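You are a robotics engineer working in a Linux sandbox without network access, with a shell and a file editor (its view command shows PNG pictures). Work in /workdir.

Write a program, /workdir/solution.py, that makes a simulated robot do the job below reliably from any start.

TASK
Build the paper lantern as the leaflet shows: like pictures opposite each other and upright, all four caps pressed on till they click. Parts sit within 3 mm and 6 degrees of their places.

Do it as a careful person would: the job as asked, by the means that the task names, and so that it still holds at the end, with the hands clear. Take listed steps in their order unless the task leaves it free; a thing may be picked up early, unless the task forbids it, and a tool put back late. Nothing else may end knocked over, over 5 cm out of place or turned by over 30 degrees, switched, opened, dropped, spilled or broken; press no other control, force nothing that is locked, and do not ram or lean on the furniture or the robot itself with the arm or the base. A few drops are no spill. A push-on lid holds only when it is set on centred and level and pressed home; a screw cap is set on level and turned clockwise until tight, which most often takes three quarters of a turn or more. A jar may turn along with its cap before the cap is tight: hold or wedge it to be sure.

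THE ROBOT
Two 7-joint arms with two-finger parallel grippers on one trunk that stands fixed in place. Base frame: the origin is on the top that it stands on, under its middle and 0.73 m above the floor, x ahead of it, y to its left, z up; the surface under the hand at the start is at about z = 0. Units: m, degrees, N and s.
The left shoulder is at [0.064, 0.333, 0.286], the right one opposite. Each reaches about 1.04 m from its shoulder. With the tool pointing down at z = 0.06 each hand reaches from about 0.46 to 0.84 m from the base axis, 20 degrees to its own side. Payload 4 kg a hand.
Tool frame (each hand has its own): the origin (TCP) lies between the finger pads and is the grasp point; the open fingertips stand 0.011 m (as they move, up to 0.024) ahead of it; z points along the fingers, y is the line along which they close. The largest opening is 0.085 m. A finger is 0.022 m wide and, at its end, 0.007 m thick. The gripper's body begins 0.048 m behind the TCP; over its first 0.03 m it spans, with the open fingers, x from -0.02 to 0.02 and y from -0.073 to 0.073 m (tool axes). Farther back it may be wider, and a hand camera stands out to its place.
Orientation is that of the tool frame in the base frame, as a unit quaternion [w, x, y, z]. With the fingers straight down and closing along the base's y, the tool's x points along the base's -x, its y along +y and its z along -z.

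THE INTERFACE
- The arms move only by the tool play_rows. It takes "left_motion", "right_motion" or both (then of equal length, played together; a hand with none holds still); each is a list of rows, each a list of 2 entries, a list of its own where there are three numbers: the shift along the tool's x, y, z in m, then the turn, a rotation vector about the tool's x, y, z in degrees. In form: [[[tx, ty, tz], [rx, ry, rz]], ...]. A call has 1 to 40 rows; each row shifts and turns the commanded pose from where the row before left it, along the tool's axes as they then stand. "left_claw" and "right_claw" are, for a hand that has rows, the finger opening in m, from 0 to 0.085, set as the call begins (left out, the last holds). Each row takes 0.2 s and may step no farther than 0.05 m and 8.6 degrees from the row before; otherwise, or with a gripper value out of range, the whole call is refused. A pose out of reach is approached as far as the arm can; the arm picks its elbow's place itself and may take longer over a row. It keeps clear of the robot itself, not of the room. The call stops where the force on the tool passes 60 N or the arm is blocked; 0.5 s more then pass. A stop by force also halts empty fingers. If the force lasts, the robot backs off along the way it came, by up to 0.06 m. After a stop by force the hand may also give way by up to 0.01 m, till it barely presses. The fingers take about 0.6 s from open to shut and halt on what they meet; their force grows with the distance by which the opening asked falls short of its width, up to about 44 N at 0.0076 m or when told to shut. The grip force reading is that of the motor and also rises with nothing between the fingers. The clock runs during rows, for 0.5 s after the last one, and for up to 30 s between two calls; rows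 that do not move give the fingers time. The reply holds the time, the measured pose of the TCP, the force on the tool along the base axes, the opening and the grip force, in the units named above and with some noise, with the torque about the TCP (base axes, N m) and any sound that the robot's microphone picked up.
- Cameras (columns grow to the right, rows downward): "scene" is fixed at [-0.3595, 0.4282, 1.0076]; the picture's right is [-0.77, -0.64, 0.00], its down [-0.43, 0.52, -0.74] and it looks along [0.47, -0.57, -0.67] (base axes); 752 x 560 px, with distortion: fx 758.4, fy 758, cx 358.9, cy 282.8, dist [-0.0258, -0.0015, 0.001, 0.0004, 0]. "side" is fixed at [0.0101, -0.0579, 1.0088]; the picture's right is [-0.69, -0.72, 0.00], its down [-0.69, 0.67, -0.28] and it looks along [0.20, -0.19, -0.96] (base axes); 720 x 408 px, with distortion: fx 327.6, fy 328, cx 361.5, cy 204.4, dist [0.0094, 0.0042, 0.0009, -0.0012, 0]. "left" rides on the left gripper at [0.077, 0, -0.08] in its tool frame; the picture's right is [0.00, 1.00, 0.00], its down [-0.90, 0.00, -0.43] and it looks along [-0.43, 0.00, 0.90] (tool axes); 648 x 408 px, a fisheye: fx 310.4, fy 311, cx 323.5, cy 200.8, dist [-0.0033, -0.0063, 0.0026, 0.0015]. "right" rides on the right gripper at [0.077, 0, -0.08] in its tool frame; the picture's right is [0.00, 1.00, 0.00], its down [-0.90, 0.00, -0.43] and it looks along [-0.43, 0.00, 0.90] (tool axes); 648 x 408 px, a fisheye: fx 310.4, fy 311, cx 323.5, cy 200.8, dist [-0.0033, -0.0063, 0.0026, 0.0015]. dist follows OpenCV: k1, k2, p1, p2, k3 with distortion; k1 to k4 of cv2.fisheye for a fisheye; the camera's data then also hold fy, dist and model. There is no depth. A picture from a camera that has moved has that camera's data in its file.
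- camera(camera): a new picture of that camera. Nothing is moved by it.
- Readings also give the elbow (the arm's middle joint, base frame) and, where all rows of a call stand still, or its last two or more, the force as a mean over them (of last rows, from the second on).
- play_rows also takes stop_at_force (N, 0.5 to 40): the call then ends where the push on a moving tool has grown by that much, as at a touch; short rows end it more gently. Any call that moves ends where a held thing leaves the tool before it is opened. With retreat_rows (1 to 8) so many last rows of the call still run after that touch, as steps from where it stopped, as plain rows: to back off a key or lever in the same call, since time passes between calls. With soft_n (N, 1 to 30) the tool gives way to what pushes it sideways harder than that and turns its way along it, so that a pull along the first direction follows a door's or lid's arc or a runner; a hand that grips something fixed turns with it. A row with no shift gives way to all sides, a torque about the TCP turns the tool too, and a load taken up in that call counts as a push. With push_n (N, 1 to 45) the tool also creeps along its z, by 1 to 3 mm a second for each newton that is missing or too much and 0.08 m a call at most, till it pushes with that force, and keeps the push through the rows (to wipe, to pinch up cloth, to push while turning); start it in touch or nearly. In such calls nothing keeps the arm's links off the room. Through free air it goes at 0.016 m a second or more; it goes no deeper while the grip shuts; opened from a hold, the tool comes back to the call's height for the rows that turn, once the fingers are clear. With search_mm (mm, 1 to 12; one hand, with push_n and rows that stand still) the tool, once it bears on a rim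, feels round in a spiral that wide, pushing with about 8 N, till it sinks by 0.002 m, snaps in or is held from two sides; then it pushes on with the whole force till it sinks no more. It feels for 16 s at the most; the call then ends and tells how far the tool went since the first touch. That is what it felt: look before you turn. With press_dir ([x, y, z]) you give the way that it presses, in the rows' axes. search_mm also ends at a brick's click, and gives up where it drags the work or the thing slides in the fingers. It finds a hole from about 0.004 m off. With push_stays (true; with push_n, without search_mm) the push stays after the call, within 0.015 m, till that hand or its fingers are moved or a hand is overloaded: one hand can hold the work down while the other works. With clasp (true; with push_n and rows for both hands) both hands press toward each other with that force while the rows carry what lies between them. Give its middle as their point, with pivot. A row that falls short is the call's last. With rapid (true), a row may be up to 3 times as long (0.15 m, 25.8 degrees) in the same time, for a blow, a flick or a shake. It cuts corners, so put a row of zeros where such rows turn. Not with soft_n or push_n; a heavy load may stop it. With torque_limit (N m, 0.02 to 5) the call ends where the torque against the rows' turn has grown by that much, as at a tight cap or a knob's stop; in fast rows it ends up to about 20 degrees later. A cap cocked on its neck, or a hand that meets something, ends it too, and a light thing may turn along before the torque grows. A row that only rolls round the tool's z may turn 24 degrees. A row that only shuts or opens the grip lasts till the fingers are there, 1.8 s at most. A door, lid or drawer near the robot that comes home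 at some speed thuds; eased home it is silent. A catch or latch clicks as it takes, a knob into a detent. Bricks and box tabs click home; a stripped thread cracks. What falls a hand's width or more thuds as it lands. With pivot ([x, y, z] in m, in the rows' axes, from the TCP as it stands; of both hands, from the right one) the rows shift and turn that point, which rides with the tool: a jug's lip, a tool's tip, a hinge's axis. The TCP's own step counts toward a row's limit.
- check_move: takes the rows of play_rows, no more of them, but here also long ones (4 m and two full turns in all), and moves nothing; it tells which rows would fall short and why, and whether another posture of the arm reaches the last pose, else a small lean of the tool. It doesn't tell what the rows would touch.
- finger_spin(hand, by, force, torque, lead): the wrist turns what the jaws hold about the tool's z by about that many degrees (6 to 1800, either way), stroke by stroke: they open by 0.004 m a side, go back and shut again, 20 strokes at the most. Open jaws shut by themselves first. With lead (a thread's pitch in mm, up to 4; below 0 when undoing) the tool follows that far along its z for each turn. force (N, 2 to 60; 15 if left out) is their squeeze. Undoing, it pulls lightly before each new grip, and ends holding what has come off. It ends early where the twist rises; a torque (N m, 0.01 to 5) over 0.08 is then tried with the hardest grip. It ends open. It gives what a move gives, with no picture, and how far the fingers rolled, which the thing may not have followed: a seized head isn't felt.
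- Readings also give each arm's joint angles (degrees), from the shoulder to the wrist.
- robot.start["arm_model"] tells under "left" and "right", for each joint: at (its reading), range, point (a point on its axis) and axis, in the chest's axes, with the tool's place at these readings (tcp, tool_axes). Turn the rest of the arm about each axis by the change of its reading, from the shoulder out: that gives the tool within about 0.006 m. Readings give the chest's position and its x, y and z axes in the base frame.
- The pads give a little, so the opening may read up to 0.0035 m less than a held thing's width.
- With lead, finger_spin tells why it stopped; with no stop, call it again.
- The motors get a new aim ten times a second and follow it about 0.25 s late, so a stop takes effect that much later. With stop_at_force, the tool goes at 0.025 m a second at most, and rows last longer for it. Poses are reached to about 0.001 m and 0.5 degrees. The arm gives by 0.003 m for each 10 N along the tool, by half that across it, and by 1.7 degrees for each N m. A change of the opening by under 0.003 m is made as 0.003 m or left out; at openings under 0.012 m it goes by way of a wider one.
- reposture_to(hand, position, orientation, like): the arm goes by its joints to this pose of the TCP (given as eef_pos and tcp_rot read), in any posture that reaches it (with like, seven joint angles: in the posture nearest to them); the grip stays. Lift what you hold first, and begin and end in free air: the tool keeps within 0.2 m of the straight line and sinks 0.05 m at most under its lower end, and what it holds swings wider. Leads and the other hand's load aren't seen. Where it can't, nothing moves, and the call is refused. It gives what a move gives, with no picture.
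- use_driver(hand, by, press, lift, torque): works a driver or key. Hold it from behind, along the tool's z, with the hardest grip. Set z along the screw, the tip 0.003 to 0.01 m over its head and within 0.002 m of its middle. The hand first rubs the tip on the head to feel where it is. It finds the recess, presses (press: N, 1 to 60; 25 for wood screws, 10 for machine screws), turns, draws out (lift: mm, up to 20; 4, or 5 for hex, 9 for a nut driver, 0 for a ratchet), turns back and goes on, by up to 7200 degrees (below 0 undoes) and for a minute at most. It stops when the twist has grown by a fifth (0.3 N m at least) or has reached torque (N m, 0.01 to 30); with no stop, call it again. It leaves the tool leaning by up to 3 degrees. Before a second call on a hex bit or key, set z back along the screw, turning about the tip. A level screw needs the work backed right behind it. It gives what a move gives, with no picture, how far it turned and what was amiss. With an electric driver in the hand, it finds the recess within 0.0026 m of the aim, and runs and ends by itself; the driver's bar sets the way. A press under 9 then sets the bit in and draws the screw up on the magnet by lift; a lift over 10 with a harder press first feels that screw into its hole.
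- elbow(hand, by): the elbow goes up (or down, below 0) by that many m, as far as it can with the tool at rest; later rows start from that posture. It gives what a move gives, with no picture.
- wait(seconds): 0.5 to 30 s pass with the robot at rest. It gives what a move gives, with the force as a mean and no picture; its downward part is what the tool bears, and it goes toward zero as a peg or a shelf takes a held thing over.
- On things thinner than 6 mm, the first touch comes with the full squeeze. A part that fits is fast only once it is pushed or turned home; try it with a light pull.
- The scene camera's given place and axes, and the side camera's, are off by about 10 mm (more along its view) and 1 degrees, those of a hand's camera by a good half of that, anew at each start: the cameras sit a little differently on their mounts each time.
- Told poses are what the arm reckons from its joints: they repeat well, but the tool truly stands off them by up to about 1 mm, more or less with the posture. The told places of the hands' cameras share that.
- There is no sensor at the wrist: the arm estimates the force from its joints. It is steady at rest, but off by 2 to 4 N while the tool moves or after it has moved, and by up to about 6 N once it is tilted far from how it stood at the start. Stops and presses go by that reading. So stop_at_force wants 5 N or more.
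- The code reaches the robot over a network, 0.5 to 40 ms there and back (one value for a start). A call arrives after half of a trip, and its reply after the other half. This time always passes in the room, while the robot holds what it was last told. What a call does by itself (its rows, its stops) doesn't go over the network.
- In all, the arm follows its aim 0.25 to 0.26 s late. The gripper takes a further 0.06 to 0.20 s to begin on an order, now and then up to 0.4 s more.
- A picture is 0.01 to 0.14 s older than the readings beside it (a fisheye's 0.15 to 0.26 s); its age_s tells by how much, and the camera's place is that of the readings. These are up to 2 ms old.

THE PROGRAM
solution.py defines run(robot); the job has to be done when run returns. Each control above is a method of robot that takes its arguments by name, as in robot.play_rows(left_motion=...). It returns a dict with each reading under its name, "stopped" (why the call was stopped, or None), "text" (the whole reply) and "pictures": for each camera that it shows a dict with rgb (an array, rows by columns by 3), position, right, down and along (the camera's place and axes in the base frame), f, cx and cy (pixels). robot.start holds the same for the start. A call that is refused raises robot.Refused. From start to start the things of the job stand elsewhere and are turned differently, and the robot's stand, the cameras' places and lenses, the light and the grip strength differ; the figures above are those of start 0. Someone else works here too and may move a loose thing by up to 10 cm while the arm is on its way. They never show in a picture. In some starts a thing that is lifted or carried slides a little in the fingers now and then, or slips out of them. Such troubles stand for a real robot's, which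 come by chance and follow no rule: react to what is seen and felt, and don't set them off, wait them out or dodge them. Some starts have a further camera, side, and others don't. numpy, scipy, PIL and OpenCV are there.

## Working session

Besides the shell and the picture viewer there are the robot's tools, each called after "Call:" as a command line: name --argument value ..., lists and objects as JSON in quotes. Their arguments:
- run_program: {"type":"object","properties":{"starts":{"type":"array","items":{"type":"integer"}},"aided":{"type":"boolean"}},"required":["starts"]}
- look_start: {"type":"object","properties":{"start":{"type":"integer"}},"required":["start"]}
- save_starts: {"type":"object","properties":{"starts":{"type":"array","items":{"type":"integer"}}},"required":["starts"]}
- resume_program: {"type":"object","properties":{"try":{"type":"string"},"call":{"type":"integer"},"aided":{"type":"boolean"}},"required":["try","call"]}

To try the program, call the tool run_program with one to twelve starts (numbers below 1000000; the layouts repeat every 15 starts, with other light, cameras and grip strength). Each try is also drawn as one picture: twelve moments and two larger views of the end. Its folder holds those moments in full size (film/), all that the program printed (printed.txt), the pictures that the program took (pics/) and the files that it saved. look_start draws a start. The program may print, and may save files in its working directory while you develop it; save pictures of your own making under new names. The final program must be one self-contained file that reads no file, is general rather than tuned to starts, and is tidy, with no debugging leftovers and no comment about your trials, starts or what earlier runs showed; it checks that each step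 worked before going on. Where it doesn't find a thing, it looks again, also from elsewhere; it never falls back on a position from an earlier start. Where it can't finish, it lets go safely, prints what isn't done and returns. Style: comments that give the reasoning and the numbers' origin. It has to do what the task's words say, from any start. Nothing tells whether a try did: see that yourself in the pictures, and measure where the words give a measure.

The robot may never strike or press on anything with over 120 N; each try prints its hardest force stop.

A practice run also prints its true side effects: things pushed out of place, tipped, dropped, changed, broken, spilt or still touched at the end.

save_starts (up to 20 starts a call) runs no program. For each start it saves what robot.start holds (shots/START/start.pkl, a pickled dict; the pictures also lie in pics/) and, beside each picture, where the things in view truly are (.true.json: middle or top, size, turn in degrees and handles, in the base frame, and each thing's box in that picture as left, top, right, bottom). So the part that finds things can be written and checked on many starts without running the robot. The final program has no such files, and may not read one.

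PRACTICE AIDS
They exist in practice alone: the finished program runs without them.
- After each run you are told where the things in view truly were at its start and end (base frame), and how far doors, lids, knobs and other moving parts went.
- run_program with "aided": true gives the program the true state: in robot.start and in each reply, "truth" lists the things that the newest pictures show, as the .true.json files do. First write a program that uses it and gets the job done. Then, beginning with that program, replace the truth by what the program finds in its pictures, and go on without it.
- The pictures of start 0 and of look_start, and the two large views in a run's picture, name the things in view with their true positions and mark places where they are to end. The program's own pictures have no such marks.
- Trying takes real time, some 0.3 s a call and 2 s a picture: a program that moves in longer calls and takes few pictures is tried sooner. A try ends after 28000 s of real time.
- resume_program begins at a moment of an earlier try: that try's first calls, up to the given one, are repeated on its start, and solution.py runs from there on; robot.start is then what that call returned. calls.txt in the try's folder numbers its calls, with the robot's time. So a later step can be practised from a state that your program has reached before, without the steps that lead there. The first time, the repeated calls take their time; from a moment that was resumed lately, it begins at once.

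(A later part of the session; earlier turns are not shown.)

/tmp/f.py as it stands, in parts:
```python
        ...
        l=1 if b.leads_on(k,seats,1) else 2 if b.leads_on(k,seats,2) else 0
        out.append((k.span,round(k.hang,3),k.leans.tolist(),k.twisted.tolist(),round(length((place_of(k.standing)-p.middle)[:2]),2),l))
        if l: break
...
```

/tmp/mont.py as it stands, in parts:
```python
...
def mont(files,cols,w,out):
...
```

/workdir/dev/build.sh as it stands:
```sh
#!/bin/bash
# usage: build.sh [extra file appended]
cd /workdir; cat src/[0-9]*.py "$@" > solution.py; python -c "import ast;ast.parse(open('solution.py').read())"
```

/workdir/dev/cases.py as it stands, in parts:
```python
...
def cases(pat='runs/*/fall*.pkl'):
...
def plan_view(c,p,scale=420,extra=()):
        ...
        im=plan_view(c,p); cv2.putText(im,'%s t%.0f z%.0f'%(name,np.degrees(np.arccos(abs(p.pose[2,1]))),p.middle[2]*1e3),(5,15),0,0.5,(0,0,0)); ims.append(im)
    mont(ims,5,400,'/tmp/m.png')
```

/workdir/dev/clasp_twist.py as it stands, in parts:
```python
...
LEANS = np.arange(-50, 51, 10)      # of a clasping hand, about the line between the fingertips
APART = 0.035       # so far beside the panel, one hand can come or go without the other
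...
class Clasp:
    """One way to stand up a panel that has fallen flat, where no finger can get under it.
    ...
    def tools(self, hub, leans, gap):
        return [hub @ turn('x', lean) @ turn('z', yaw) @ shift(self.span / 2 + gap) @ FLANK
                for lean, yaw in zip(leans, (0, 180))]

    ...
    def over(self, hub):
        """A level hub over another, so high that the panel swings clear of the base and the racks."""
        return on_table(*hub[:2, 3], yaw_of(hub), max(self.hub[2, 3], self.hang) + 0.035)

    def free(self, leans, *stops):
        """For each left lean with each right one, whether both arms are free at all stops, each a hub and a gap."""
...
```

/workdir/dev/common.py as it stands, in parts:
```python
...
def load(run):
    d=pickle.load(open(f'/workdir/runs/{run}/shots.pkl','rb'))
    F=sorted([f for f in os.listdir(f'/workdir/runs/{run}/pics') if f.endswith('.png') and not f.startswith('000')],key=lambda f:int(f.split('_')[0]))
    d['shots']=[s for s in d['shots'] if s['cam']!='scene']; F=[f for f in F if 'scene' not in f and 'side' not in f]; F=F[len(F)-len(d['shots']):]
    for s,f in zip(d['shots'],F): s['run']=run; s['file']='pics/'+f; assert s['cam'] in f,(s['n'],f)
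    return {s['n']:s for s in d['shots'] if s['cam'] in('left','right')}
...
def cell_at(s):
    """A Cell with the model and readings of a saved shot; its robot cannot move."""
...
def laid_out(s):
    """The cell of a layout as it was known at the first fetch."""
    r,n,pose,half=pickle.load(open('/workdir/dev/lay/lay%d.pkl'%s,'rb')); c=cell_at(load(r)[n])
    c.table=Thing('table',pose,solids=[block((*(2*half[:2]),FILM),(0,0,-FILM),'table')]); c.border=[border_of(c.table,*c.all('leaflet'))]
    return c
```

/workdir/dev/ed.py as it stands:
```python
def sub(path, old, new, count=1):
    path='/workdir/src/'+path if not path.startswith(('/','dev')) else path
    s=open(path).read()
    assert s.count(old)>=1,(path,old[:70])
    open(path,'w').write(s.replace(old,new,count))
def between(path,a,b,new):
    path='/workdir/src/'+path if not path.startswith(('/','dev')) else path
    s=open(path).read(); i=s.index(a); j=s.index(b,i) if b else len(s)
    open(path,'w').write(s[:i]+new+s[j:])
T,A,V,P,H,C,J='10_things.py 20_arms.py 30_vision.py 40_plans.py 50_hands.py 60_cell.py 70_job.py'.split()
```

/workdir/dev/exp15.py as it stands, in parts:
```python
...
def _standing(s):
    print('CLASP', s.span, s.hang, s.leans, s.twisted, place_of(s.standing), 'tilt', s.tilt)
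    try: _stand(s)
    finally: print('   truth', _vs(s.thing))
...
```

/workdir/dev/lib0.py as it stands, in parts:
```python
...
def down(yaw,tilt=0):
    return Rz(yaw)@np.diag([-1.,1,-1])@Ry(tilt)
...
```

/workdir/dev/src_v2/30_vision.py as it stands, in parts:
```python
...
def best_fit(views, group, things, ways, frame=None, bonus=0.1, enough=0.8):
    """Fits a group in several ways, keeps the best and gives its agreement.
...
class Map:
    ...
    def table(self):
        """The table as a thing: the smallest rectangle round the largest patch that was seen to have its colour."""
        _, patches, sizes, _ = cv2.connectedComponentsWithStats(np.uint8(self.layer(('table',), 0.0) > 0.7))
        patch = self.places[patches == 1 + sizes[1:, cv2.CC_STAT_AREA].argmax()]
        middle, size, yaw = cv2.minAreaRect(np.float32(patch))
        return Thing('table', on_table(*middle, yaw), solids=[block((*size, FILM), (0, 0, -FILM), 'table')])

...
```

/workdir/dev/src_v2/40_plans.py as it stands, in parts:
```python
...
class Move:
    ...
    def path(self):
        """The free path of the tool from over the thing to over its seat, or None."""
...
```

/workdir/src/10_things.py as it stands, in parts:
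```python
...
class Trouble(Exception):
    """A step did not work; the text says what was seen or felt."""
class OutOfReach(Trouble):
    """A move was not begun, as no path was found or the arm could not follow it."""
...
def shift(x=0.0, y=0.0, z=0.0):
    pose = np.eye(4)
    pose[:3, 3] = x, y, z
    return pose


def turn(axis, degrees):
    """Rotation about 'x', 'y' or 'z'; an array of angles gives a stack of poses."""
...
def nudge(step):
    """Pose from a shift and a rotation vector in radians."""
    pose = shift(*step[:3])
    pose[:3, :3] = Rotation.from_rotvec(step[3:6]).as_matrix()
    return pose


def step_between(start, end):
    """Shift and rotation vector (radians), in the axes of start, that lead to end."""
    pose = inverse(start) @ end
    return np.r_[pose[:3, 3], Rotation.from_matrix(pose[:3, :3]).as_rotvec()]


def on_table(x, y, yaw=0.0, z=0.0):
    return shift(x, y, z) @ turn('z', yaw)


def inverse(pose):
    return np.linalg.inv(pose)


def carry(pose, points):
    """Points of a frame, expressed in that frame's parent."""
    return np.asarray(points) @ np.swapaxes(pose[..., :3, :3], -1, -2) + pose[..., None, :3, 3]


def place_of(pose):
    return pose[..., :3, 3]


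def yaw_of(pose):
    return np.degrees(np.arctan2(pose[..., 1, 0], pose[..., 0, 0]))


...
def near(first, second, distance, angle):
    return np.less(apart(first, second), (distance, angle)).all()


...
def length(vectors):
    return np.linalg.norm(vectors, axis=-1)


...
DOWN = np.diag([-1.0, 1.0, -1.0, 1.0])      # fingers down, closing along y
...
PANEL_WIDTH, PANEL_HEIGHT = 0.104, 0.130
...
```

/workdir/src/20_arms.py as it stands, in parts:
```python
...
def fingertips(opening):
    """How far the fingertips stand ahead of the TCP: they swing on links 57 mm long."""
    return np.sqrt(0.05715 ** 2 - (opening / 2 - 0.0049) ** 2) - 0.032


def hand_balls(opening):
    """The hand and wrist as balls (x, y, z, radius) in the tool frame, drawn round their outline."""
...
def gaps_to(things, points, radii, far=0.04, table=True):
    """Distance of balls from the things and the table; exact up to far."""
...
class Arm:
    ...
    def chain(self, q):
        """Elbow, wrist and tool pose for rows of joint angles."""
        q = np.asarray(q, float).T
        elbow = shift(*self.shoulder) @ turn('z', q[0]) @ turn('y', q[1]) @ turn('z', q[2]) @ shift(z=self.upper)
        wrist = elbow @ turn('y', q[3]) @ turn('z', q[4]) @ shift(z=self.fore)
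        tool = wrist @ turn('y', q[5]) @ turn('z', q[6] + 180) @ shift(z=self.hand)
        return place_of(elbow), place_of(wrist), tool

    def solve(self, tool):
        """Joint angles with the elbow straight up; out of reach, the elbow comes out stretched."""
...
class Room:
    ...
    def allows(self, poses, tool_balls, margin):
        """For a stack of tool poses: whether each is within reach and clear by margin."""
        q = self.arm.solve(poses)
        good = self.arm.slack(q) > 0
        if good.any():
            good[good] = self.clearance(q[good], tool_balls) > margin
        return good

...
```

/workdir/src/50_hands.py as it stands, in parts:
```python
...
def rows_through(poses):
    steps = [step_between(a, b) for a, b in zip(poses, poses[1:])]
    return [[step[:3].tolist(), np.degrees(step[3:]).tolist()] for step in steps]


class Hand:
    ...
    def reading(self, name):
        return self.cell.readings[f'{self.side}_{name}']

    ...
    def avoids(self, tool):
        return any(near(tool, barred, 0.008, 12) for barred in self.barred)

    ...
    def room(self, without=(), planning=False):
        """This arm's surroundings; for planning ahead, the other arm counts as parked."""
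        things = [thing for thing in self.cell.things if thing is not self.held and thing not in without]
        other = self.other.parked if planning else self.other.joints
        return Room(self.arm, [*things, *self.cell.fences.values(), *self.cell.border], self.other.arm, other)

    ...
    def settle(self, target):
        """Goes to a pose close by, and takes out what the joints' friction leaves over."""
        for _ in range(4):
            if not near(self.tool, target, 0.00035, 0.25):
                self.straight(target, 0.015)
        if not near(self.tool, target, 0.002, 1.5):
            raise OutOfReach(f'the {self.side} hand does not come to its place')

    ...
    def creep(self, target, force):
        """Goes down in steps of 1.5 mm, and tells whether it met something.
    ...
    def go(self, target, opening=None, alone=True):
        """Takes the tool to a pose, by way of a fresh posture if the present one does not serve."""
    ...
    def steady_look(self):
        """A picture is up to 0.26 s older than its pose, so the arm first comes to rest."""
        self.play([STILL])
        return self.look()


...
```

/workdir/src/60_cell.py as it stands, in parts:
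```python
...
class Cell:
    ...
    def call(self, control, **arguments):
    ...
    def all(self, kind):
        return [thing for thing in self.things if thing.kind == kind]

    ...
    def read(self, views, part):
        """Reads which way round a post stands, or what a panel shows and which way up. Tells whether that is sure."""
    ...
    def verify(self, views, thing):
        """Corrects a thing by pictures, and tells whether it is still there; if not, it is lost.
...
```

```bash
cd /workdir; grep -v "^END\|^ *$" runs/066_start0/printed.txt | cut -c1-190
```

```text
[([0.45, 0.231, 0.003], -179.0, 90)] [0.45  0.231 0.003]
41 [-10  10]
  [13] t=258.0 elbow  ['right hand out of reach, approached as far as the arm can: row 1'] [0.3508, 0.2753, 0.1682] F [-0.2, 1.9, 0.8] 0.0 35.7
down gap 5.0 F -0.7 5.6 slack 10.3 [-1.4, -2.1] [([0.45, 0.231, 0.003], -179.0, 90)]
in gap 3.5 F 2.0 6.0 slack 9.2 [-1.5, -2.1] [([0.45, 0.231, 0.003], -179.0, 90)]
in gap 2.0 F 1.7 6.6 slack 5.5 [-1.4, -2.0] [([0.45, 0.231, 0.003], -179.0, 90)]
in gap 0.5 F 1.7 7.5 slack 1.4 [-1.3, -2.0] [([0.45, 0.231, 0.003], -179.0, 90)]
in gap -1.0 F 1.8 7.0 slack -0.8 [-1.2, -1.9] [([0.45, 0.23, 0.003], -179.0, 90)]
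in gap -2.5 F 4.1 7.6 slack -1.9 [-1.4, -1.9] [([0.45, 0.23, 0.003], -179.0, 90)]
in gap -4.0 F 5.6 8.0 slack -2.1 [-1.4, -2.0] [([0.449, 0.231, 0.003], -179.0, 90)]
in gap -5.5 F 7.1 8.1 slack -2.4 [-1.4, -2.0] [([0.449, 0.231, 0.003], -179.0, 90)]
up 0.02 gap -5.5 F 7.5 -0.9 slack -2.5 [-2.0, -6.9] [([0.448, 0.23, 0.02], -179.0, 90)]
up 0.14 gap -5.5 F 5.3 0.2 slack -2.1 [-1.5, -4.7] [([0.448, 0.23, 0.146], -179.0, 89)]
eased gap -4.0 F 2.9 0.5 slack -1.8 [-2.0, -5.1] [([0.449, 0.229, 0.145], -179.0, 89)]
[[0 0 0 0 1 1 1 1 0]
 [0 0 0 0 1 1 1 1 0]
 [0 0 0 0 1 1 1 1 0]
 [0 0 0 0 1 1 1 1 0]
 [0 0 0 0 0 1 1 1 0]
 [0 0 0 0 0 0 1 1 0]
 [0 0 0 0 0 0 1 1 0]
 [0 0 0 0 0 0 0 1 0]
 [0 0 0 0 0 0 0 0 0]]
tw gap -4.0 F 3.7 -0.5 slack -2.7 [-2.1, -5.5] [([0.449, 0.231, 0.136], -179.0, 77)]
back gap -4.0 F 3.0 0.2 slack -2.0 [-2.4, -5.0] [([0.449, 0.235, 0.125], -180.0, 62)]
tw gap -4.0 F 2.4 0.7 slack -2.7 [-2.2, -5.3] [([0.449, 0.241, 0.117], 180.0, 51)]
back gap -4.0 F 3.6 -1.1 slack -2.3 [-2.0, -5.0] [([0.449, 0.25, 0.109], 178.0, 37)]
tw gap -4.0 F 3.6 1.3 slack -3.0 [-2.7, -6.0] [([0.45, 0.25, 0.108], 178.0, 36)]
back gap -4.0 F 3.3 0.0 slack -2.4 [-3.0, -5.9] [([0.45, 0.261, 0.102], 176.0, 22)]
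tw gap -4.0 F -0.1 0.4 slack -6.4 [-2.4, -4.0] [([0.462, 0.307, 0.005], -175.0, 91)]
back gap -4.0 F -0.4 0.8 slack -6.7 [-2.8, -4.8] [([0.462, 0.307, 0.003], -175.0, 90)]
tw gap -4.0 F -1.5 2.1 slack -6.9 [-2.6, -4.4] [([0.462, 0.307, 0.003], -175.0, 90)]
back gap -4.0 F -0.1 1.9 slack -6.4 [-2.9, -4.9] [([0.462, 0.307, 0.003], -175.0, 90)]
tw gap -4.0 F 0.2 1.9 slack -5.8 [-2.5, -4.5] [([0.462, 0.307, 0.003], -175.0, 90)]
back gap -4.0 F -0.1 1.4 slack -6.9 [-3.1, -4.8] [([0.462, 0.307, 0.003], -175.0, 90)]
tw gap -4.0 F -0.5 0.3 slack -6.4 [-3.3, -4.5] [([0.462, 0.307, 0.003], -175.0, 90)]
back gap -4.0 F -0.4 -0.8 slack -6.1 [-3.3, -4.9] [([0.462, 0.307, 0.003], -175.0, 90)]
tw gap -4.0 F -1.0 2.6 slack -6.8 [-3.7, -4.7] [([0.462, 0.307, 0.003], -175.0, 90)]
back gap -4.0 F 0.6 0.3 slack -6.5 [-3.5, -5.1] [([0.462, 0.307, 0.003], -175.0, 90)]
real time 84 s, cpu 3 s
```

```bash
cd /workdir; dev/build.sh; cat > /tmp/g.py <<'EOF'
import sys; sys.path.insert(0,'dev')
from cases import *
def real():
    for run in ('024_start3','026_start61','032_start2000','032_start2001'):
        S=load(run); ns=list(S); c=cell_at(S[ns[-1]]); l=laid_out(int(run.split('start')[1])%15); c.table,c.border=l.table,l.border
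        for h in c.hands: h.held=None
        yield run,c,[p for p in c.all('panel') if p.strayed][0]
grid=np.array([LEANS]*2); balls=hand_balls(0); W=np.arange(-70,71,10); wide=np.array([W]*2)
for name,c,p in itertools.chain(real(),cases()):
    t0=time.time(); out=[]
    rooms=[h.room([p],planning=True) for h in c.hands]
    for yaw,inset,flip in itertools.product((0,90,-90),(0.02,),(0,180)):
        k=Clasp(c,p,yaw,inset,flip); hub=k.hub; high=k.over(hub)
        starts=k.free(grid,(shift(z=0.003)@hub,0.004),(shift(z=0.05)@hub,0.004),(high,0),(high,APART))
        if not starts.any(): continue
        H=np.array([on_table(x,y,yaw_of(hub)+a,k.hang) for x in np.arange(0.15,0.8,0.05) for y in np.arange(-0.35,0.36,0.05) for a in range(-60,61,30)])
        skin=carry(inverse(k.line),p.skin())
        H=H[gaps_to(rooms[0].things,carry(H,skin),0,table=False).min(1)>0.03]
        ins=(c.table.solids[0].half-np.abs(carry(inverse(c.table.pose),place_of(H))))[:,:2].min(1); H=H[ins>0.1]
        H=H[length((place_of(H)-place_of(hub))[:,:2])<0.3]
        ok=[room.allows(T,balls,0.005) for room,T in zip(rooms,k.tools((shift(z=0.02)@H)[:,None],wide,0))]
        res=[]
        for R in (4,5,7):
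            run=[np.all([o[:,i:len(W)-R+i] for i in range(R+1)],0).any(1) for o in ok]
            good=np.flatnonzero(run[0]&run[1]); d=length((place_of(H[good])-place_of(hub))[:,:2]); found='-'
            for i in good[np.argsort(d)][:30]:
                f=k.free(wide,(shift(z=0.02)@H[i],0))
                if np.all([f[j:len(W)-R+j,j:len(W)-R+j] for j in range(R+1)],0).any(): found='%.2f'%length((place_of(H[i])-place_of(hub))[:2]); break
            res.append(found)
        out.append('%d/%d:%s'%(yaw,flip,','.join(res)))
    print(name,p.middle,' '.join(out),'%.1fs'%(time.time()-t0),flush=True)
EOF
OPENBLAS_NUM_THREADS=1 python /tmp/g.py
```

```text
024_start3 [ 0.535 -0.155  0.003] 0/0:0.02,0.05,- 90/180:-,-,- 1.4s
026_start61 [ 0.272 -0.015  0.017] 0/0:0.03,0.03,- 0/180:0.03,0.03,- 1.4s
032_start2000 [0.214 0.23  0.02 ]  0.2s
032_start2001 [ 0.557 -0.098  0.003] 0/180:0.11,0.25,- 90/180:0.14,0.27,- -90/0:0.11,0.25,- 1.7s
start30010 [0.366 0.143 0.041] 0/0:0.07,0.21,- 0/180:0.11,0.11,- 1.7s
start30011 [0.332 0.003 0.019] 0/0:0.03,0.03,- 0/180:0.03,0.03,0.03 90/180:0.02,-,- 3.0s
start30012 [0.347 0.144 0.032] 0/0:0.14,0.14,- 0/180:0.14,0.16,- -90/0:0.09,0.09,- -90/180:0.07,0.09,0.18 4.4s
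start30013 [ 0.038 -0.628  0.009]  0.2s
start30020 [0.249 0.209 0.073]  0.3s
start30021 [ 0.15  -0.014  0.004] 0/0:0.02,0.06,- 0/180:0.02,0.02,0.12 4.7s
start30022 [0.24  0.214 0.031]  0.3s
start30030 [ 0.617 -0.153  0.003] 0/180:0.11,-,- 90/0:-,-,- -90/180:-,-,- 1.3s
start30031 [ 0.552 -0.126  0.007] 90/0:0.13,0.13,- 90/180:0.02,0.02,- -90/0:0.05,0.05,- -90/180:0.08,0.08,- 1.8s
start30040 [-0.022 -0.203  0.019]  0.2s
start30041 [0.314 0.15  0.003] 0/0:0.02,0.03,- 0/180:0.02,0.02,- 90/0:0.03,0.03,- 90/180:0.03,0.03,- -90/0:0.03,0.03,- -90/180:0.03,0.03,- 6.1s
start30060 [ 0.335 -0.228  0.004] 0/180:0.03,0.04,- 0.8s
start30061 [0.51  0.004 0.019] -90/180:0.07,0.30,- 0.7s
start30070 [0.145 0.21  0.052]  0.2s
start30071 [0.334 0.132 0.003] 0/180:0.05,0.24,- 1.0s
start30072 [0.088 0.185 0.003] 0/0:0.07,-,- 0.7s
start30073 [ 0.241 -0.191  0.027] 0/0:-,-,- 90/0:-,-,- 90/180:0.18,-,- -90/0:0.13,-,- -90/180:-,-,- 2.1s
start30074 [0.138 0.176 0.009]  0.2s
```

```bash
cd /workdir; cat > src/65_clasp.py <<'EOF'


# ----------------------------------------------------------------------------- standing a panel up

LEANS = np.arange(-70, 71, 10)      # of a clasping hand, about the line between the fingertips
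APART = 0.035       # so far beside the panel, one hand can come or go without the other
# The tool, from where its fingers bear. It is splayed a little, so that they bear near their tips.
FLANK = turn('y', 2) @ turn('z', 180) @ DOWN @ shift(0.011, 0, 0.002 - fingertips(0))


class Clasp:
    """One way to stand up a panel that has fallen flat, where no finger can get under it.

    The shut fingers of both hands press their sides on two opposite edges, near one end. The panel
    is lifted, swung down and left standing on the table, where one hand can take it as usual.
    A hub is a pose midway between the fingertips, with x toward the left hand and z up. A state
    is a hub, the leans of both hands, and the gap asked for between fingers and panel.
    """

    def __init__(self, cell, panel, yaw, inset, flip):
        self.cell, self.thing, self.seat = cell, panel, None
        self.span, height = (PANEL_HEIGHT, PANEL_WIDTH) if yaw else (PANEL_WIDTH, PANEL_HEIGHT)
        self.hang = height - inset      # from the fingertips to the edge that it will stand on
        self.line = shift(z=PANEL_HEIGHT / 2) @ turn('y', yaw) @ shift(z=height / 2 - inset) @ turn('z', flip)
        self.hub, self.sense = panel.pose @ self.line @ turn('x', -self.tilt), np.sign(self.tilt)
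        self.standing = None            # the hub when the panel stands
        self.first = self.ready = self.twisted = None       # leans: at the table, and at both ends of a twist
        self.range = None               # by so many degrees both hands can turn on from ready
        self.state = None               # as last commanded

    @property
    def tilt(self):
        """Degrees by which the panel is swung out from hanging straight down."""
        line = self.thing.pose @ self.line
        return np.degrees(np.arctan2(line[2, 1], line[2, 2]))

    @property
    def landing(self):
        return self.standing @ inverse(self.line)

    def tools(self, hub, leans, gap):
        return [hub @ turn('x', lean) @ turn('z', yaw) @ shift(self.span / 2 + gap) @ FLANK
                for lean, yaw in zip(leans, (0, 180))]

    def over(self, hub):
        """A level hub over another, so high that the panel swings clear of the base and the racks."""
        return on_table(*hub[:2, 3], yaw_of(hub), max(self.hub[2, 3], self.hang) + 0.04)

    # ---------------------------------------------------------------------------------- planning

    def free(self, leans, *stops):
        """For each left lean with each right one, whether both arms are free at all stops, each a hub and a gap."""
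        free, balls = np.ones([len(some) for some in leans], bool), hand_balls(0)
        for hub, gap in stops:
            arms = []
            for axis, hand, tools in zip((1, 0), self.cell.hands, self.tools(hub, leans, gap)):
                allowed = hand.room([self.thing], planning=True).allows(tools, balls, 0)
                allowed &= gaps_to([self.thing], carry(tools, balls[:, :3]), balls[:, 3], table=False).min(1) > -0.002
                free &= np.expand_dims(allowed & ~np.array([hand.avoids(tool) for tool in tools]), axis)
                arms.append(hand.arm.balls(hand.arm.solve(tools), balls))
            if not free.any():
                break
            (left, radii), (right, _) = arms
            for at in map(tuple, np.argwhere(free)):
                free[at] = (length(left[at[0], :, None] - right[at[1]]) - radii[:, None] - radii).min() > 0.005
        return free

    def spots(self, steps):
        """Hubs for the standing panel, nearest first, at which each arm by itself can lean through so many steps."""
        table, (x, y, _) = self.cell.table, place_of(self.hub)
        shifts = itertools.product(np.arange(-0.24, 0.25, 0.04), np.arange(-0.24, 0.25, 0.04), range(-60, 61, 30))
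        hubs = np.array([on_table(x + dx, y + dy, yaw_of(self.hub) + yaw, self.hang)
                         for dx, dy, yaw in sorted(shifts, key=lambda by: length(np.array(by) * (1, 1, 0.002)))])
        hubs = hubs[(table.solids[0].half - np.abs(carry(inverse(table.pose), place_of(hubs))))[:, :2].min(1) > 0.12]
        hubs = hubs[self.clear(hubs) > 0.02]
        for side, hand in enumerate(self.cell.hands):
            q = hand.arm.solve(self.tools(hubs[:, None], [LEANS] * 2, 0)[side])
            hubs = hubs[sliding_window_view(hand.arm.slack(q) > 0, steps + 1, 1).all(2).any(1)]
        return hubs

    def clear(self, lines):
        """How far the panel is from other things, for poses of the line between the fingertips."""
        skin = carry(inverse(self.line), self.thing.skin())
        return gaps_to(self.cell.hands[0].room([self.thing]).things, carry(lines, skin), 0, table=False).min(-1)

    def carried(self, count):
        """The states from over the lying panel to over the place where it will stand."""
        return between((self.over(self.hub), self.first, 0), (self.over(self.standing), self.ready, 0), count)

    def ways(self):
        """Gives itself once for each place on which it can leave the panel standing.

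        There, the hands need room to twist against each other, and to turn as one by 40 degrees or more.
        """
        grid, high = np.array([LEANS] * 2), self.over(self.hub)
        firsts = LEANS[np.argwhere(self.free(grid, (shift(z=0.003) @ self.hub, 0.004),
                                             (shift(z=0.05) @ self.hub, 0.004), (high, 0), (high, APART)))]
        firsts = firsts[np.abs(firsts).max(1, initial=0) <= 40]
        for steps in (5, 4) if len(firsts) else ():
            for self.standing in self.spots(steps)[:60]:
                swing, self.range = self.over(self.standing), 10 * steps
                if self.clear(np.array([hub for hub, _, _ in between((high, 0, 0), (swing, 0, 0), 6)])[:, None]
                              @ turn('x', self.sense * np.arange(0, 121, 20))).min() < 0.005:
                    continue
                pairs = {tuple(pair) for pair in LEANS[np.argwhere(self.free(grid, (swing, 0), (self.standing, 0)))]}
                readies = [pair for pair in sorted(pairs, key=lambda pair: abs(pair[0] - pair[1]))
                           if all(tuple(pair - self.sense * 10 * n * np.ones(2)) in pairs for n in range(steps + 1))]
                for self.ready, twist in itertools.product(np.array(readies[:4]), TWISTS):
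                    self.first, self.twisted = firsts[length(2 * firsts - self.ready).argmin()], self.ready + twist
                    if tuple(self.twisted) in pairs and all(
                            self.free(leans[:, None], (hub, gap)).all()
                            for hub, leans, gap in [*self.carried(5), (swing, self.ready, APART)]):
                        yield self
                        break

    # ------------------------------------------------------------------------------------ moving

    def rows(self, states):
        ways = zip(*(self.tools(*state) for state in states))
        return {f'{hand.side}_motion': rows_through(way) for hand, way in zip(self.cell.hands, ways)}

    def move(self, hub=None, leans=None, gap=None):
        """Moves both hands as one. The arms are soft, so the squeeze is set by the gap that is asked for."""
        start = self.state
        self.state = end = tuple(old if new is None else new for old, new in zip(start, (hub, leans, gap)))
        step = step_between(start[0], end[0])
        count = int(max(length(step[:3]) / 0.008, np.degrees(length(step[3:])) / 2.5,
                        np.abs(end[1] - start[1]).max() / 3, abs(end[2] - start[2]) / 0.004))
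        if self.cell.call('play_rows', **self.rows(between(start, end, min(count, 36) + 2) + [end] * 2))['stopped']:
            raise Trouble(f'the hands were stopped at the panel: {self.cell.readings["stopped"]}')

    def forces(self):
        """The squeeze on the panel, and the upward push on both hands."""
        left, right = (np.array(hand.reading('contact_force')) for hand in self.cell.hands)
        return (left - right) @ self.state[0][:3, 0] / 2, (left + right)[2]

    def slack(self):
        """By how much the fingers are farther apart than the panel is wide."""
        left, right = (place_of(hand.tool @ inverse(FLANK)) for hand in self.cell.hands)
        return (left - right) @ self.state[0][:3, 0] - self.span

    def squeeze(self):
        """Closes in till the fingers stop coming, and 3 mm more on each side. That makes about 6 N."""
        while self.slack() - 2 * self.state[2] < 0.009 or self.slack() > 0.002:
            if self.slack() < -0.004 or self.forces()[0] > 15:
                raise Trouble('the panel is not between the hands')
            self.move(gap=self.state[2] - 0.001)

    def look(self, expected):
        """Finds how the clasped panel hangs, and where the fingers have crept to on it."""
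        panel, hub, views = self.thing, self.state[0], [hand.look() for hand in self.cell.hands]
        ways = [(hub @ turn('x', tilt) @ inverse(self.line), (0.001, 0.003, 0.003, 8, 2, 2), 12)
                for tilt in (expected, *self.sense * np.arange(-10, 131, 12))]
        if best_fit(views, [panel], self.cell.things, ways, ways[0][0] @ self.line, bonus=0.03) < 0.4:
            raise Trouble('the panel is not between the hands')
        self.line = inverse(panel.pose) @ hub @ turn('x', self.tilt)

    def come(self):
        """Brings the hands over the panel, one after the other, and looks whether it is still there."""
        cell, swing = self.cell, self.over(self.standing)
        self.state = self.over(self.hub), self.first, APART
        stops = [self.state, (self.hub, self.first, 0), *self.carried(6), (swing, self.twisted, 0),
                 *between((swing, self.ready, 0), (self.standing, self.ready - self.sense * self.range, 0), 5)]
        try:
            for hand, tool in zip(cell.hands, self.tools(*self.state)):
                hand.go(tool, 0, alone=hand is cell.hands[0])
                hand.settle(tool)
            if 'every row is in reach' not in cell.robot.check_move(**self.rows(stops))['text']:
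                raise OutOfReach('the arms cannot clasp the panel that way')
        except OutOfReach:
            for hand, tool in zip(cell.hands, self.tools(*self.state)):
                hand.barred.append(tool)
            raise
        if not cell.verify([hand.steady_look() for hand in cell.hands], self.thing):
            raise Trouble('the panel is not where it was')
        self.hub = self.thing.pose @ self.line @ turn('x', -self.tilt)

    def swing_down(self):
        """Friction keeps the clasped panel from swinging down, and the wrists can turn it part of the way only.

        But while the hands twist against each other their frictions cancel, and it sinks by 15 to
        30 degrees a stroke. Near upright its weight no longer does that, so the wrists do the rest.
        """
        self.look(self.tilt)
        for strokes in range(6):
            if abs(self.tilt) > self.range + 2 * strokes:
                self.move(leans=self.twisted)
                self.move(leans=self.ready)
                self.look(self.tilt - 20 * self.sense)
        for _ in range(3):
            if 0.5 < abs(self.tilt) < self.range + 10:
                self.move(leans=self.state[1] - self.tilt)
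                self.look(0)

    def stand_up(self):
        """The panel stays standing if it is set down within 2.4 degrees of upright."""
        self.cell.doubted = self.thing.middle
        self.come()
        high, swing = self.over(self.hub), self.over(self.standing)
        try:
            self.move(high, gap=0.005)
            self.move(shift(z=0.015) @ self.hub)
            for hand, tool in zip(self.cell.hands, self.tools(self.hub, self.first, 0.005)):
                hand.settle(shift(z=0.008) @ tool)
                hand.creep(shift(z=-0.006) @ tool, 2)
            self.state = self.hub, self.first, 0.005
            self.squeeze()
            self.move(high)
            self.move(swing, self.ready)
            self.cell.doubted = place_of(self.standing)
            self.swing_down()
            self.move(shift(z=0.005 - self.thing.lowest) @ swing)
            free = self.forces()[1]
            for _ in range(12):
                if self.forces()[1] < free + 4:
                    self.move(shift(z=-0.001) @ self.state[0])
            self.thing.pose = shift(z=-self.thing.lowest) @ self.thing.pose
        finally:
            self.move(gap=0.008)
            self.move(self.over(self.state[0]))
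            self.move(leans=self.first if near(self.state[0], high, 0.001, 1) else self.ready, gap=APART)


TWISTS = [(-20, 10), (-10, 20), (20, -10), (10, -20), (-30, 0), (0, 30), (30, 0), (0, -30)]


def between(start, end, count):
    """So many states of a clasp, evenly from one to another."""
    turned = Rotation.from_matrix(end[0][:3, :3] @ start[0][:3, :3].T).as_rotvec()
    return [(shift(*place_of(start[0]) + share * (end[0] - start[0])[:3, 3]) @ nudge(np.r_[0, 0, 0, share * turned])
             @ shift(*-place_of(start[0])) @ start[0], *(a + share * (b - a) for a, b in zip(start[1:], end[1:])))
            for share in np.linspace(0, 1, count)]


def clasps(cell, panel):
    """The ways to stand a panel up: on its foot, or else on a side, from where one hand can still turn it upright."""
    for yaw, inset, flip in itertools.product((0, 90, -90), (0.02, 0.035), (0, 180)):
        yield from itertools.islice(Clasp(cell, panel, yaw, inset, flip).ways(), 0, 12, 3)
EOF
sed -n 1,110p src/10_things.py
```

```text
"""Builds the paper lantern: candle, four posts, toadstool panels, fir panels, crown, four caps.

The program keeps a model of the table: every thing is a few convex solids with a colour and a
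pose. The hand cameras fill that model in, and correct it just before each grip and each fit.
Grips and paths are chosen by trying candidates against the model, every fit is made with a
guarded move, and every part is looked at again before the next one is fetched.

Units are m, degrees and N. A pose is a 4 x 4 matrix in the robot's base frame.
"""
import heapq
import itertools

import cv2
import numpy as np
from scipy.optimize import linear_sum_assignment
from scipy.spatial import ConvexHull
from scipy.spatial.transform import Rotation


class Trouble(Exception):
    """A step did not work; the text says what was seen or felt."""


class OutOfReach(Trouble):
    """A move was not begun, as no path was found or the arm could not follow it."""


class Stuck(Exception):
    """The job cannot be finished; the text says why."""


# ------------------------------------------------------------------------------------------ poses

def shift(x=0.0, y=0.0, z=0.0):
    pose = np.eye(4)
    pose[:3, 3] = x, y, z
    return pose


def turn(axis, degrees):
    """Rotation about 'x', 'y' or 'z'; an array of angles gives a stack of poses."""
    angle = np.radians(degrees)
    pose = np.tile(np.eye(4), np.shape(angle) + (1, 1))
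    i, j = {'x': (1, 2), 'y': (2, 0), 'z': (0, 1)}[axis]
    pose[..., i, i] = pose[..., j, j] = np.cos(angle)
    pose[..., j, i] = np.sin(angle)
    pose[..., i, j] = -np.sin(angle)
    return pose


def nudge(step):
    """Pose from a shift and a rotation vector in radians."""
    pose = shift(*step[:3])
    pose[:3, :3] = Rotation.from_rotvec(step[3:6]).as_matrix()
    return pose


def step_between(start, end):
    """Shift and rotation vector (radians), in the axes of start, that lead to end."""
    pose = inverse(start) @ end
    return np.r_[pose[:3, 3], Rotation.from_matrix(pose[:3, :3]).as_rotvec()]


def on_table(x, y, yaw=0.0, z=0.0):
    return shift(x, y, z) @ turn('z', yaw)


def inverse(pose):
    return np.linalg.inv(pose)


def carry(pose, points):
    """Points of a frame, expressed in that frame's parent."""
    return np.asarray(points) @ np.swapaxes(pose[..., :3, :3], -1, -2) + pose[..., None, :3, 3]


def place_of(pose):
    return pose[..., :3, 3]


def yaw_of(pose):
    return np.degrees(np.arctan2(pose[..., 1, 0], pose[..., 0, 0]))


def lean_of(tool):
    """Degrees between the fingers and straight down."""
    return np.degrees(np.arccos(np.clip(-tool[..., 2, 2], -1, 1)))


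def apart(first, second):
    """Distance and angle between two poses."""
    step = step_between(first, second)
    return length(step[:3]), np.degrees(length(step[3:]))


def near(first, second, distance, angle):
    return np.less(apart(first, second), (distance, angle)).all()


def wrap(degrees, period=360.0):
    return (degrees + period / 2) % period - period / 2


def length(vectors):
    return np.linalg.norm(vectors, axis=-1)


def unit(vectors):
    return vectors / (length(vectors)[..., None] + 1e-12)
```

```bash
cd /workdir; python - <<'EOF'
import sys; sys.path.insert(0,'dev')
from ed import *
K='src/65_clasp.py'
s=open(K).read()
a=s.index("TWISTS = ["); b=s.index("def clasps(")
s=s[:a]+s[b:]
s=s.replace('''

class Clasp:''','''TWISTS = [(-20, 10), (-10, 20), (20, -10), (10, -20), (-30, 0), (0, 30), (30, 0), (0, -30)]


def between(start, end, count):
    """So many states of a clasp, evenly from one to another."""
    step = step_between(start[0], end[0])
    return [(start[0] @ nudge(share * step), *(a + share * (b - a) for a, b in zip(start[1:], end[1:])))
            for share in np.linspace(0, 1, count)]


class Clasp:''',1)
s=s.replace('''            self.cell.doubted = place_of(self.standing)
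            self.swing_down()
''','''            self.swing_down()
            if abs(self.tilt) > 2:
                self.cell.hands[0].barred.append(self.tools(swing, self.ready, 0)[0])
                self.move(high, self.first)
                self.move(shift(z=0.012) @ self.hub)
                raise Trouble('the panel would not swing upright and was laid back')
            self.cell.doubted = place_of(self.standing)
''')
s=s.replace("near(self.state[0], high, 0.001, 1)","near(self.state[0], high, 0.01, 5)")
open(K,'w').write(s)
sub(T,"from scipy.optimize","from numpy.lib.stride_tricks import sliding_window_view\nfrom scipy.optimize")
s=open('/tmp/f.py').read().replace("k.leans.tolist(),k.twisted.tolist()","k.first.tolist(),k.ready.tolist(),k.twisted.tolist(),int(k.sense*k.range)")
open('dev/plan_clasps.py','w').write(s)
s=open('dev/exp15.py').read().replace("s.leans, s.twisted,","s.first, s.ready, s.twisted, s.range,")
open('dev/exp15.py','w').write(s)
EOF
dev/build.sh; OPENBLAS_NUM_THREADS=1 python dev/plan_clasps.py
```

```text
024_start3 t1 z3 [ 0.535 -0.155  0.003] 1 [(0.104, 0.11, [-20, 0], [-70, -40], [-70, -10], -50, np.float64(0.06), 1)] 0.7s
026_start61 t12 z17 [ 0.272 -0.015  0.017] 0 [] 12.3s
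032_start2000 t19 z20 [0.214 0.23  0.02 ] 0 [] 0.2s
032_start2001 t0 z3 [ 0.557 -0.098  0.003] 1 [(0.104, 0.11, [30, 10], [40, 20], [40, -10], 40, np.float64(0.05), 1)] 2.2s
start30010 t10 z41 [0.366 0.143 0.041] 0 [] 4.0s
start30011 t10 z19 [0.332 0.003 0.019] 2 [(0.13, 0.069, [-20, -10], [-40, -10], [-50, 10], -40, np.float64(0.02), 0)] 20.3s
start30012 t1 z32 [0.347 0.144 0.032] 1 [(0.104, 0.11, [30, -10], [10, -10], [10, -40], 40, np.float64(0.15), 1)] 4.5s
start30013 t6 z9 [ 0.038 -0.628  0.009] 0 [] 0.1s
start30020 t71 z73 [0.249 0.209 0.073] 0 [] 0.2s
start30021 t1 z4 [ 0.15  -0.014  0.004] 1 [(0.104, 0.11, [0, -30], [-10, -60], [10, -70], -40, np.float64(0.08), 1)] 6.2s
start30022 t2 z31 [0.24  0.214 0.031] 0 [] 0.2s
start30030 t0 z3 [ 0.617 -0.153  0.003] 1 [(0.13, 0.084, [-30, -30], [0, 0], [-30, 0], 50, np.float64(0.11), 2)] 6.0s
start30031 t3 z7 [ 0.552 -0.126  0.007] 1 [(0.13, 0.084, [20, -20], [-30, -30], [-10, -40], -40, np.float64(0.09), 2)] 2.7s
start30040 t14 z19 [-0.022 -0.203  0.019] 0 [] 0.1s
start30041 t0 z3 [0.314 0.15  0.003] 1 [(0.104, 0.11, [0, -30], [20, -30], [40, -40], -40, np.float64(0.08), 1)] 3.5s
start30060 t1 z4 [ 0.335 -0.228  0.004] 0 [] 0.2s
start30061 t11 z19 [0.51  0.004 0.019] 0 [] 3.1s
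start30070 t90 z52 [0.145 0.21  0.052] 0 [] 0.4s
start30071 t0 z3 [0.334 0.132 0.003] 0 [] 4.0s
start30072 t0 z3 [0.088 0.185 0.003] 0 [] 3.9s
start30073 t0 z27 [ 0.241 -0.191  0.027] 1 [(0.104, 0.11, [10, 30], [0, 20], [-30, 20], -40, np.float64(0.06), 1)] 1.6s
start30074 t1 z9 [0.138 0.176 0.009] 0 [] 2.4s
```

```bash
cd /workdir; cat > /tmp/g.py <<'EOF'
import sys; sys.path.insert(0,'dev')
from cases import *
from collections import Counter
def real():
    for run in ('024_start3','026_start61','032_start2000','032_start2001'):
        S=load(run); ns=list(S); c=cell_at(S[ns[-1]]); l=laid_out(int(run.split('start')[1])%15); c.table,c.border=l.table,l.border
        for h in c.hands: h.held=None
        yield run,c,[p for p in c.all('panel') if p.strayed][0]
ims=[]
for name,c,p in itertools.chain(real(),cases()):
    if name not in '026_start61 start30010 start30011 start30060 start30061 start30071 start30072 start30074 032_start2000 start30022': continue
    im=plan_view(c,p); cv2.putText(im,name,(5,15),0,0.5,(0,0,0)); ims.append(im)
    for yaw,inset,flip in itertools.product((0,90,-90),(0.02,),(0,180)):
        self=Clasp(c,p,yaw,inset,flip); C=Counter()
        grid, high = np.array([LEANS] * 2), self.over(self.hub)
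        firsts = LEANS[np.argwhere(self.free(grid, (shift(z=0.003) @ self.hub, 0.004),(shift(z=0.05) @ self.hub, 0.004), (high, 0), (high, APART)))]
        n0=len(firsts); firsts = firsts[np.abs(firsts).max(1, initial=0) <= 40]
        if not n0: continue
        steps=4; sp=self.spots(steps)
        for self.standing in sp[:60] if len(firsts) else ():
            swing, self.range = self.over(self.standing), 10 * steps
            if self.clear(np.array([hub for hub, _, _ in between((high, 0, 0), (swing, 0, 0), 6)])[:, None] @ turn('x', self.sense * np.arange(0, 121, 20))).min() < 0.005: C['sweep']+=1; continue
            pairs = {tuple(pair) for pair in LEANS[np.argwhere(self.free(grid, (swing, 0), (self.standing, 0)))]}
            readies = [pair for pair in sorted(pairs, key=lambda pair: abs(pair[0] - pair[1])) if all(tuple(pair - self.sense * 10 * n * np.ones(2)) in pairs for n in range(steps + 1))]
            if not readies: C['range']+=1; continue
            why='twist'
            for self.ready, twist in itertools.product(np.array(readies[:4]), TWISTS):
                self.first, self.twisted = firsts[length(2 * firsts - self.ready).argmin()], self.ready + twist
                if tuple(self.twisted) in pairs:
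                    if not self.free(self.ready[:,None],(swing,APART)).all(): why='apart' if why=='twist' else why
                    elif not all(self.free(leans[:, None], (hub, gap)).all() for hub, leans, gap in self.carried(5)): why='carry'
                    else: why='ok'; break
            C[why]+=1
        print(name,yaw,flip,n0,len(firsts),len(sp),dict(C),flush=True)
mont(ims,5,400,'/tmp/m.png')
EOF
OPENBLAS_NUM_THREADS=1 python /tmp/g.py
```

```text
026_start61 0 0 4 4 112 {'twist': 2, 'sweep': 50, 'range': 8}
026_start61 0 180 3 3 115 {'range': 10, 'sweep': 50}
start30010 0 0 9 7 78 {'sweep': 60}
start30011 0 0 4 4 138 {'sweep': 54, 'range': 5, 'carry': 1}
start30011 0 180 10 8 116 {'sweep': 54, 'range': 6}
start30011 90 180 3 3 74 {'ok': 1, 'range': 8, 'sweep': 49, 'carry': 1, 'apart': 1}
start30061 -90 180 20 15 41 {'sweep': 41}
start30071 0 180 1 1 35 {'sweep': 30, 'range': 5}
start30072 0 0 2 2 48 {'range': 33, 'carry': 2, 'sweep': 13}
```

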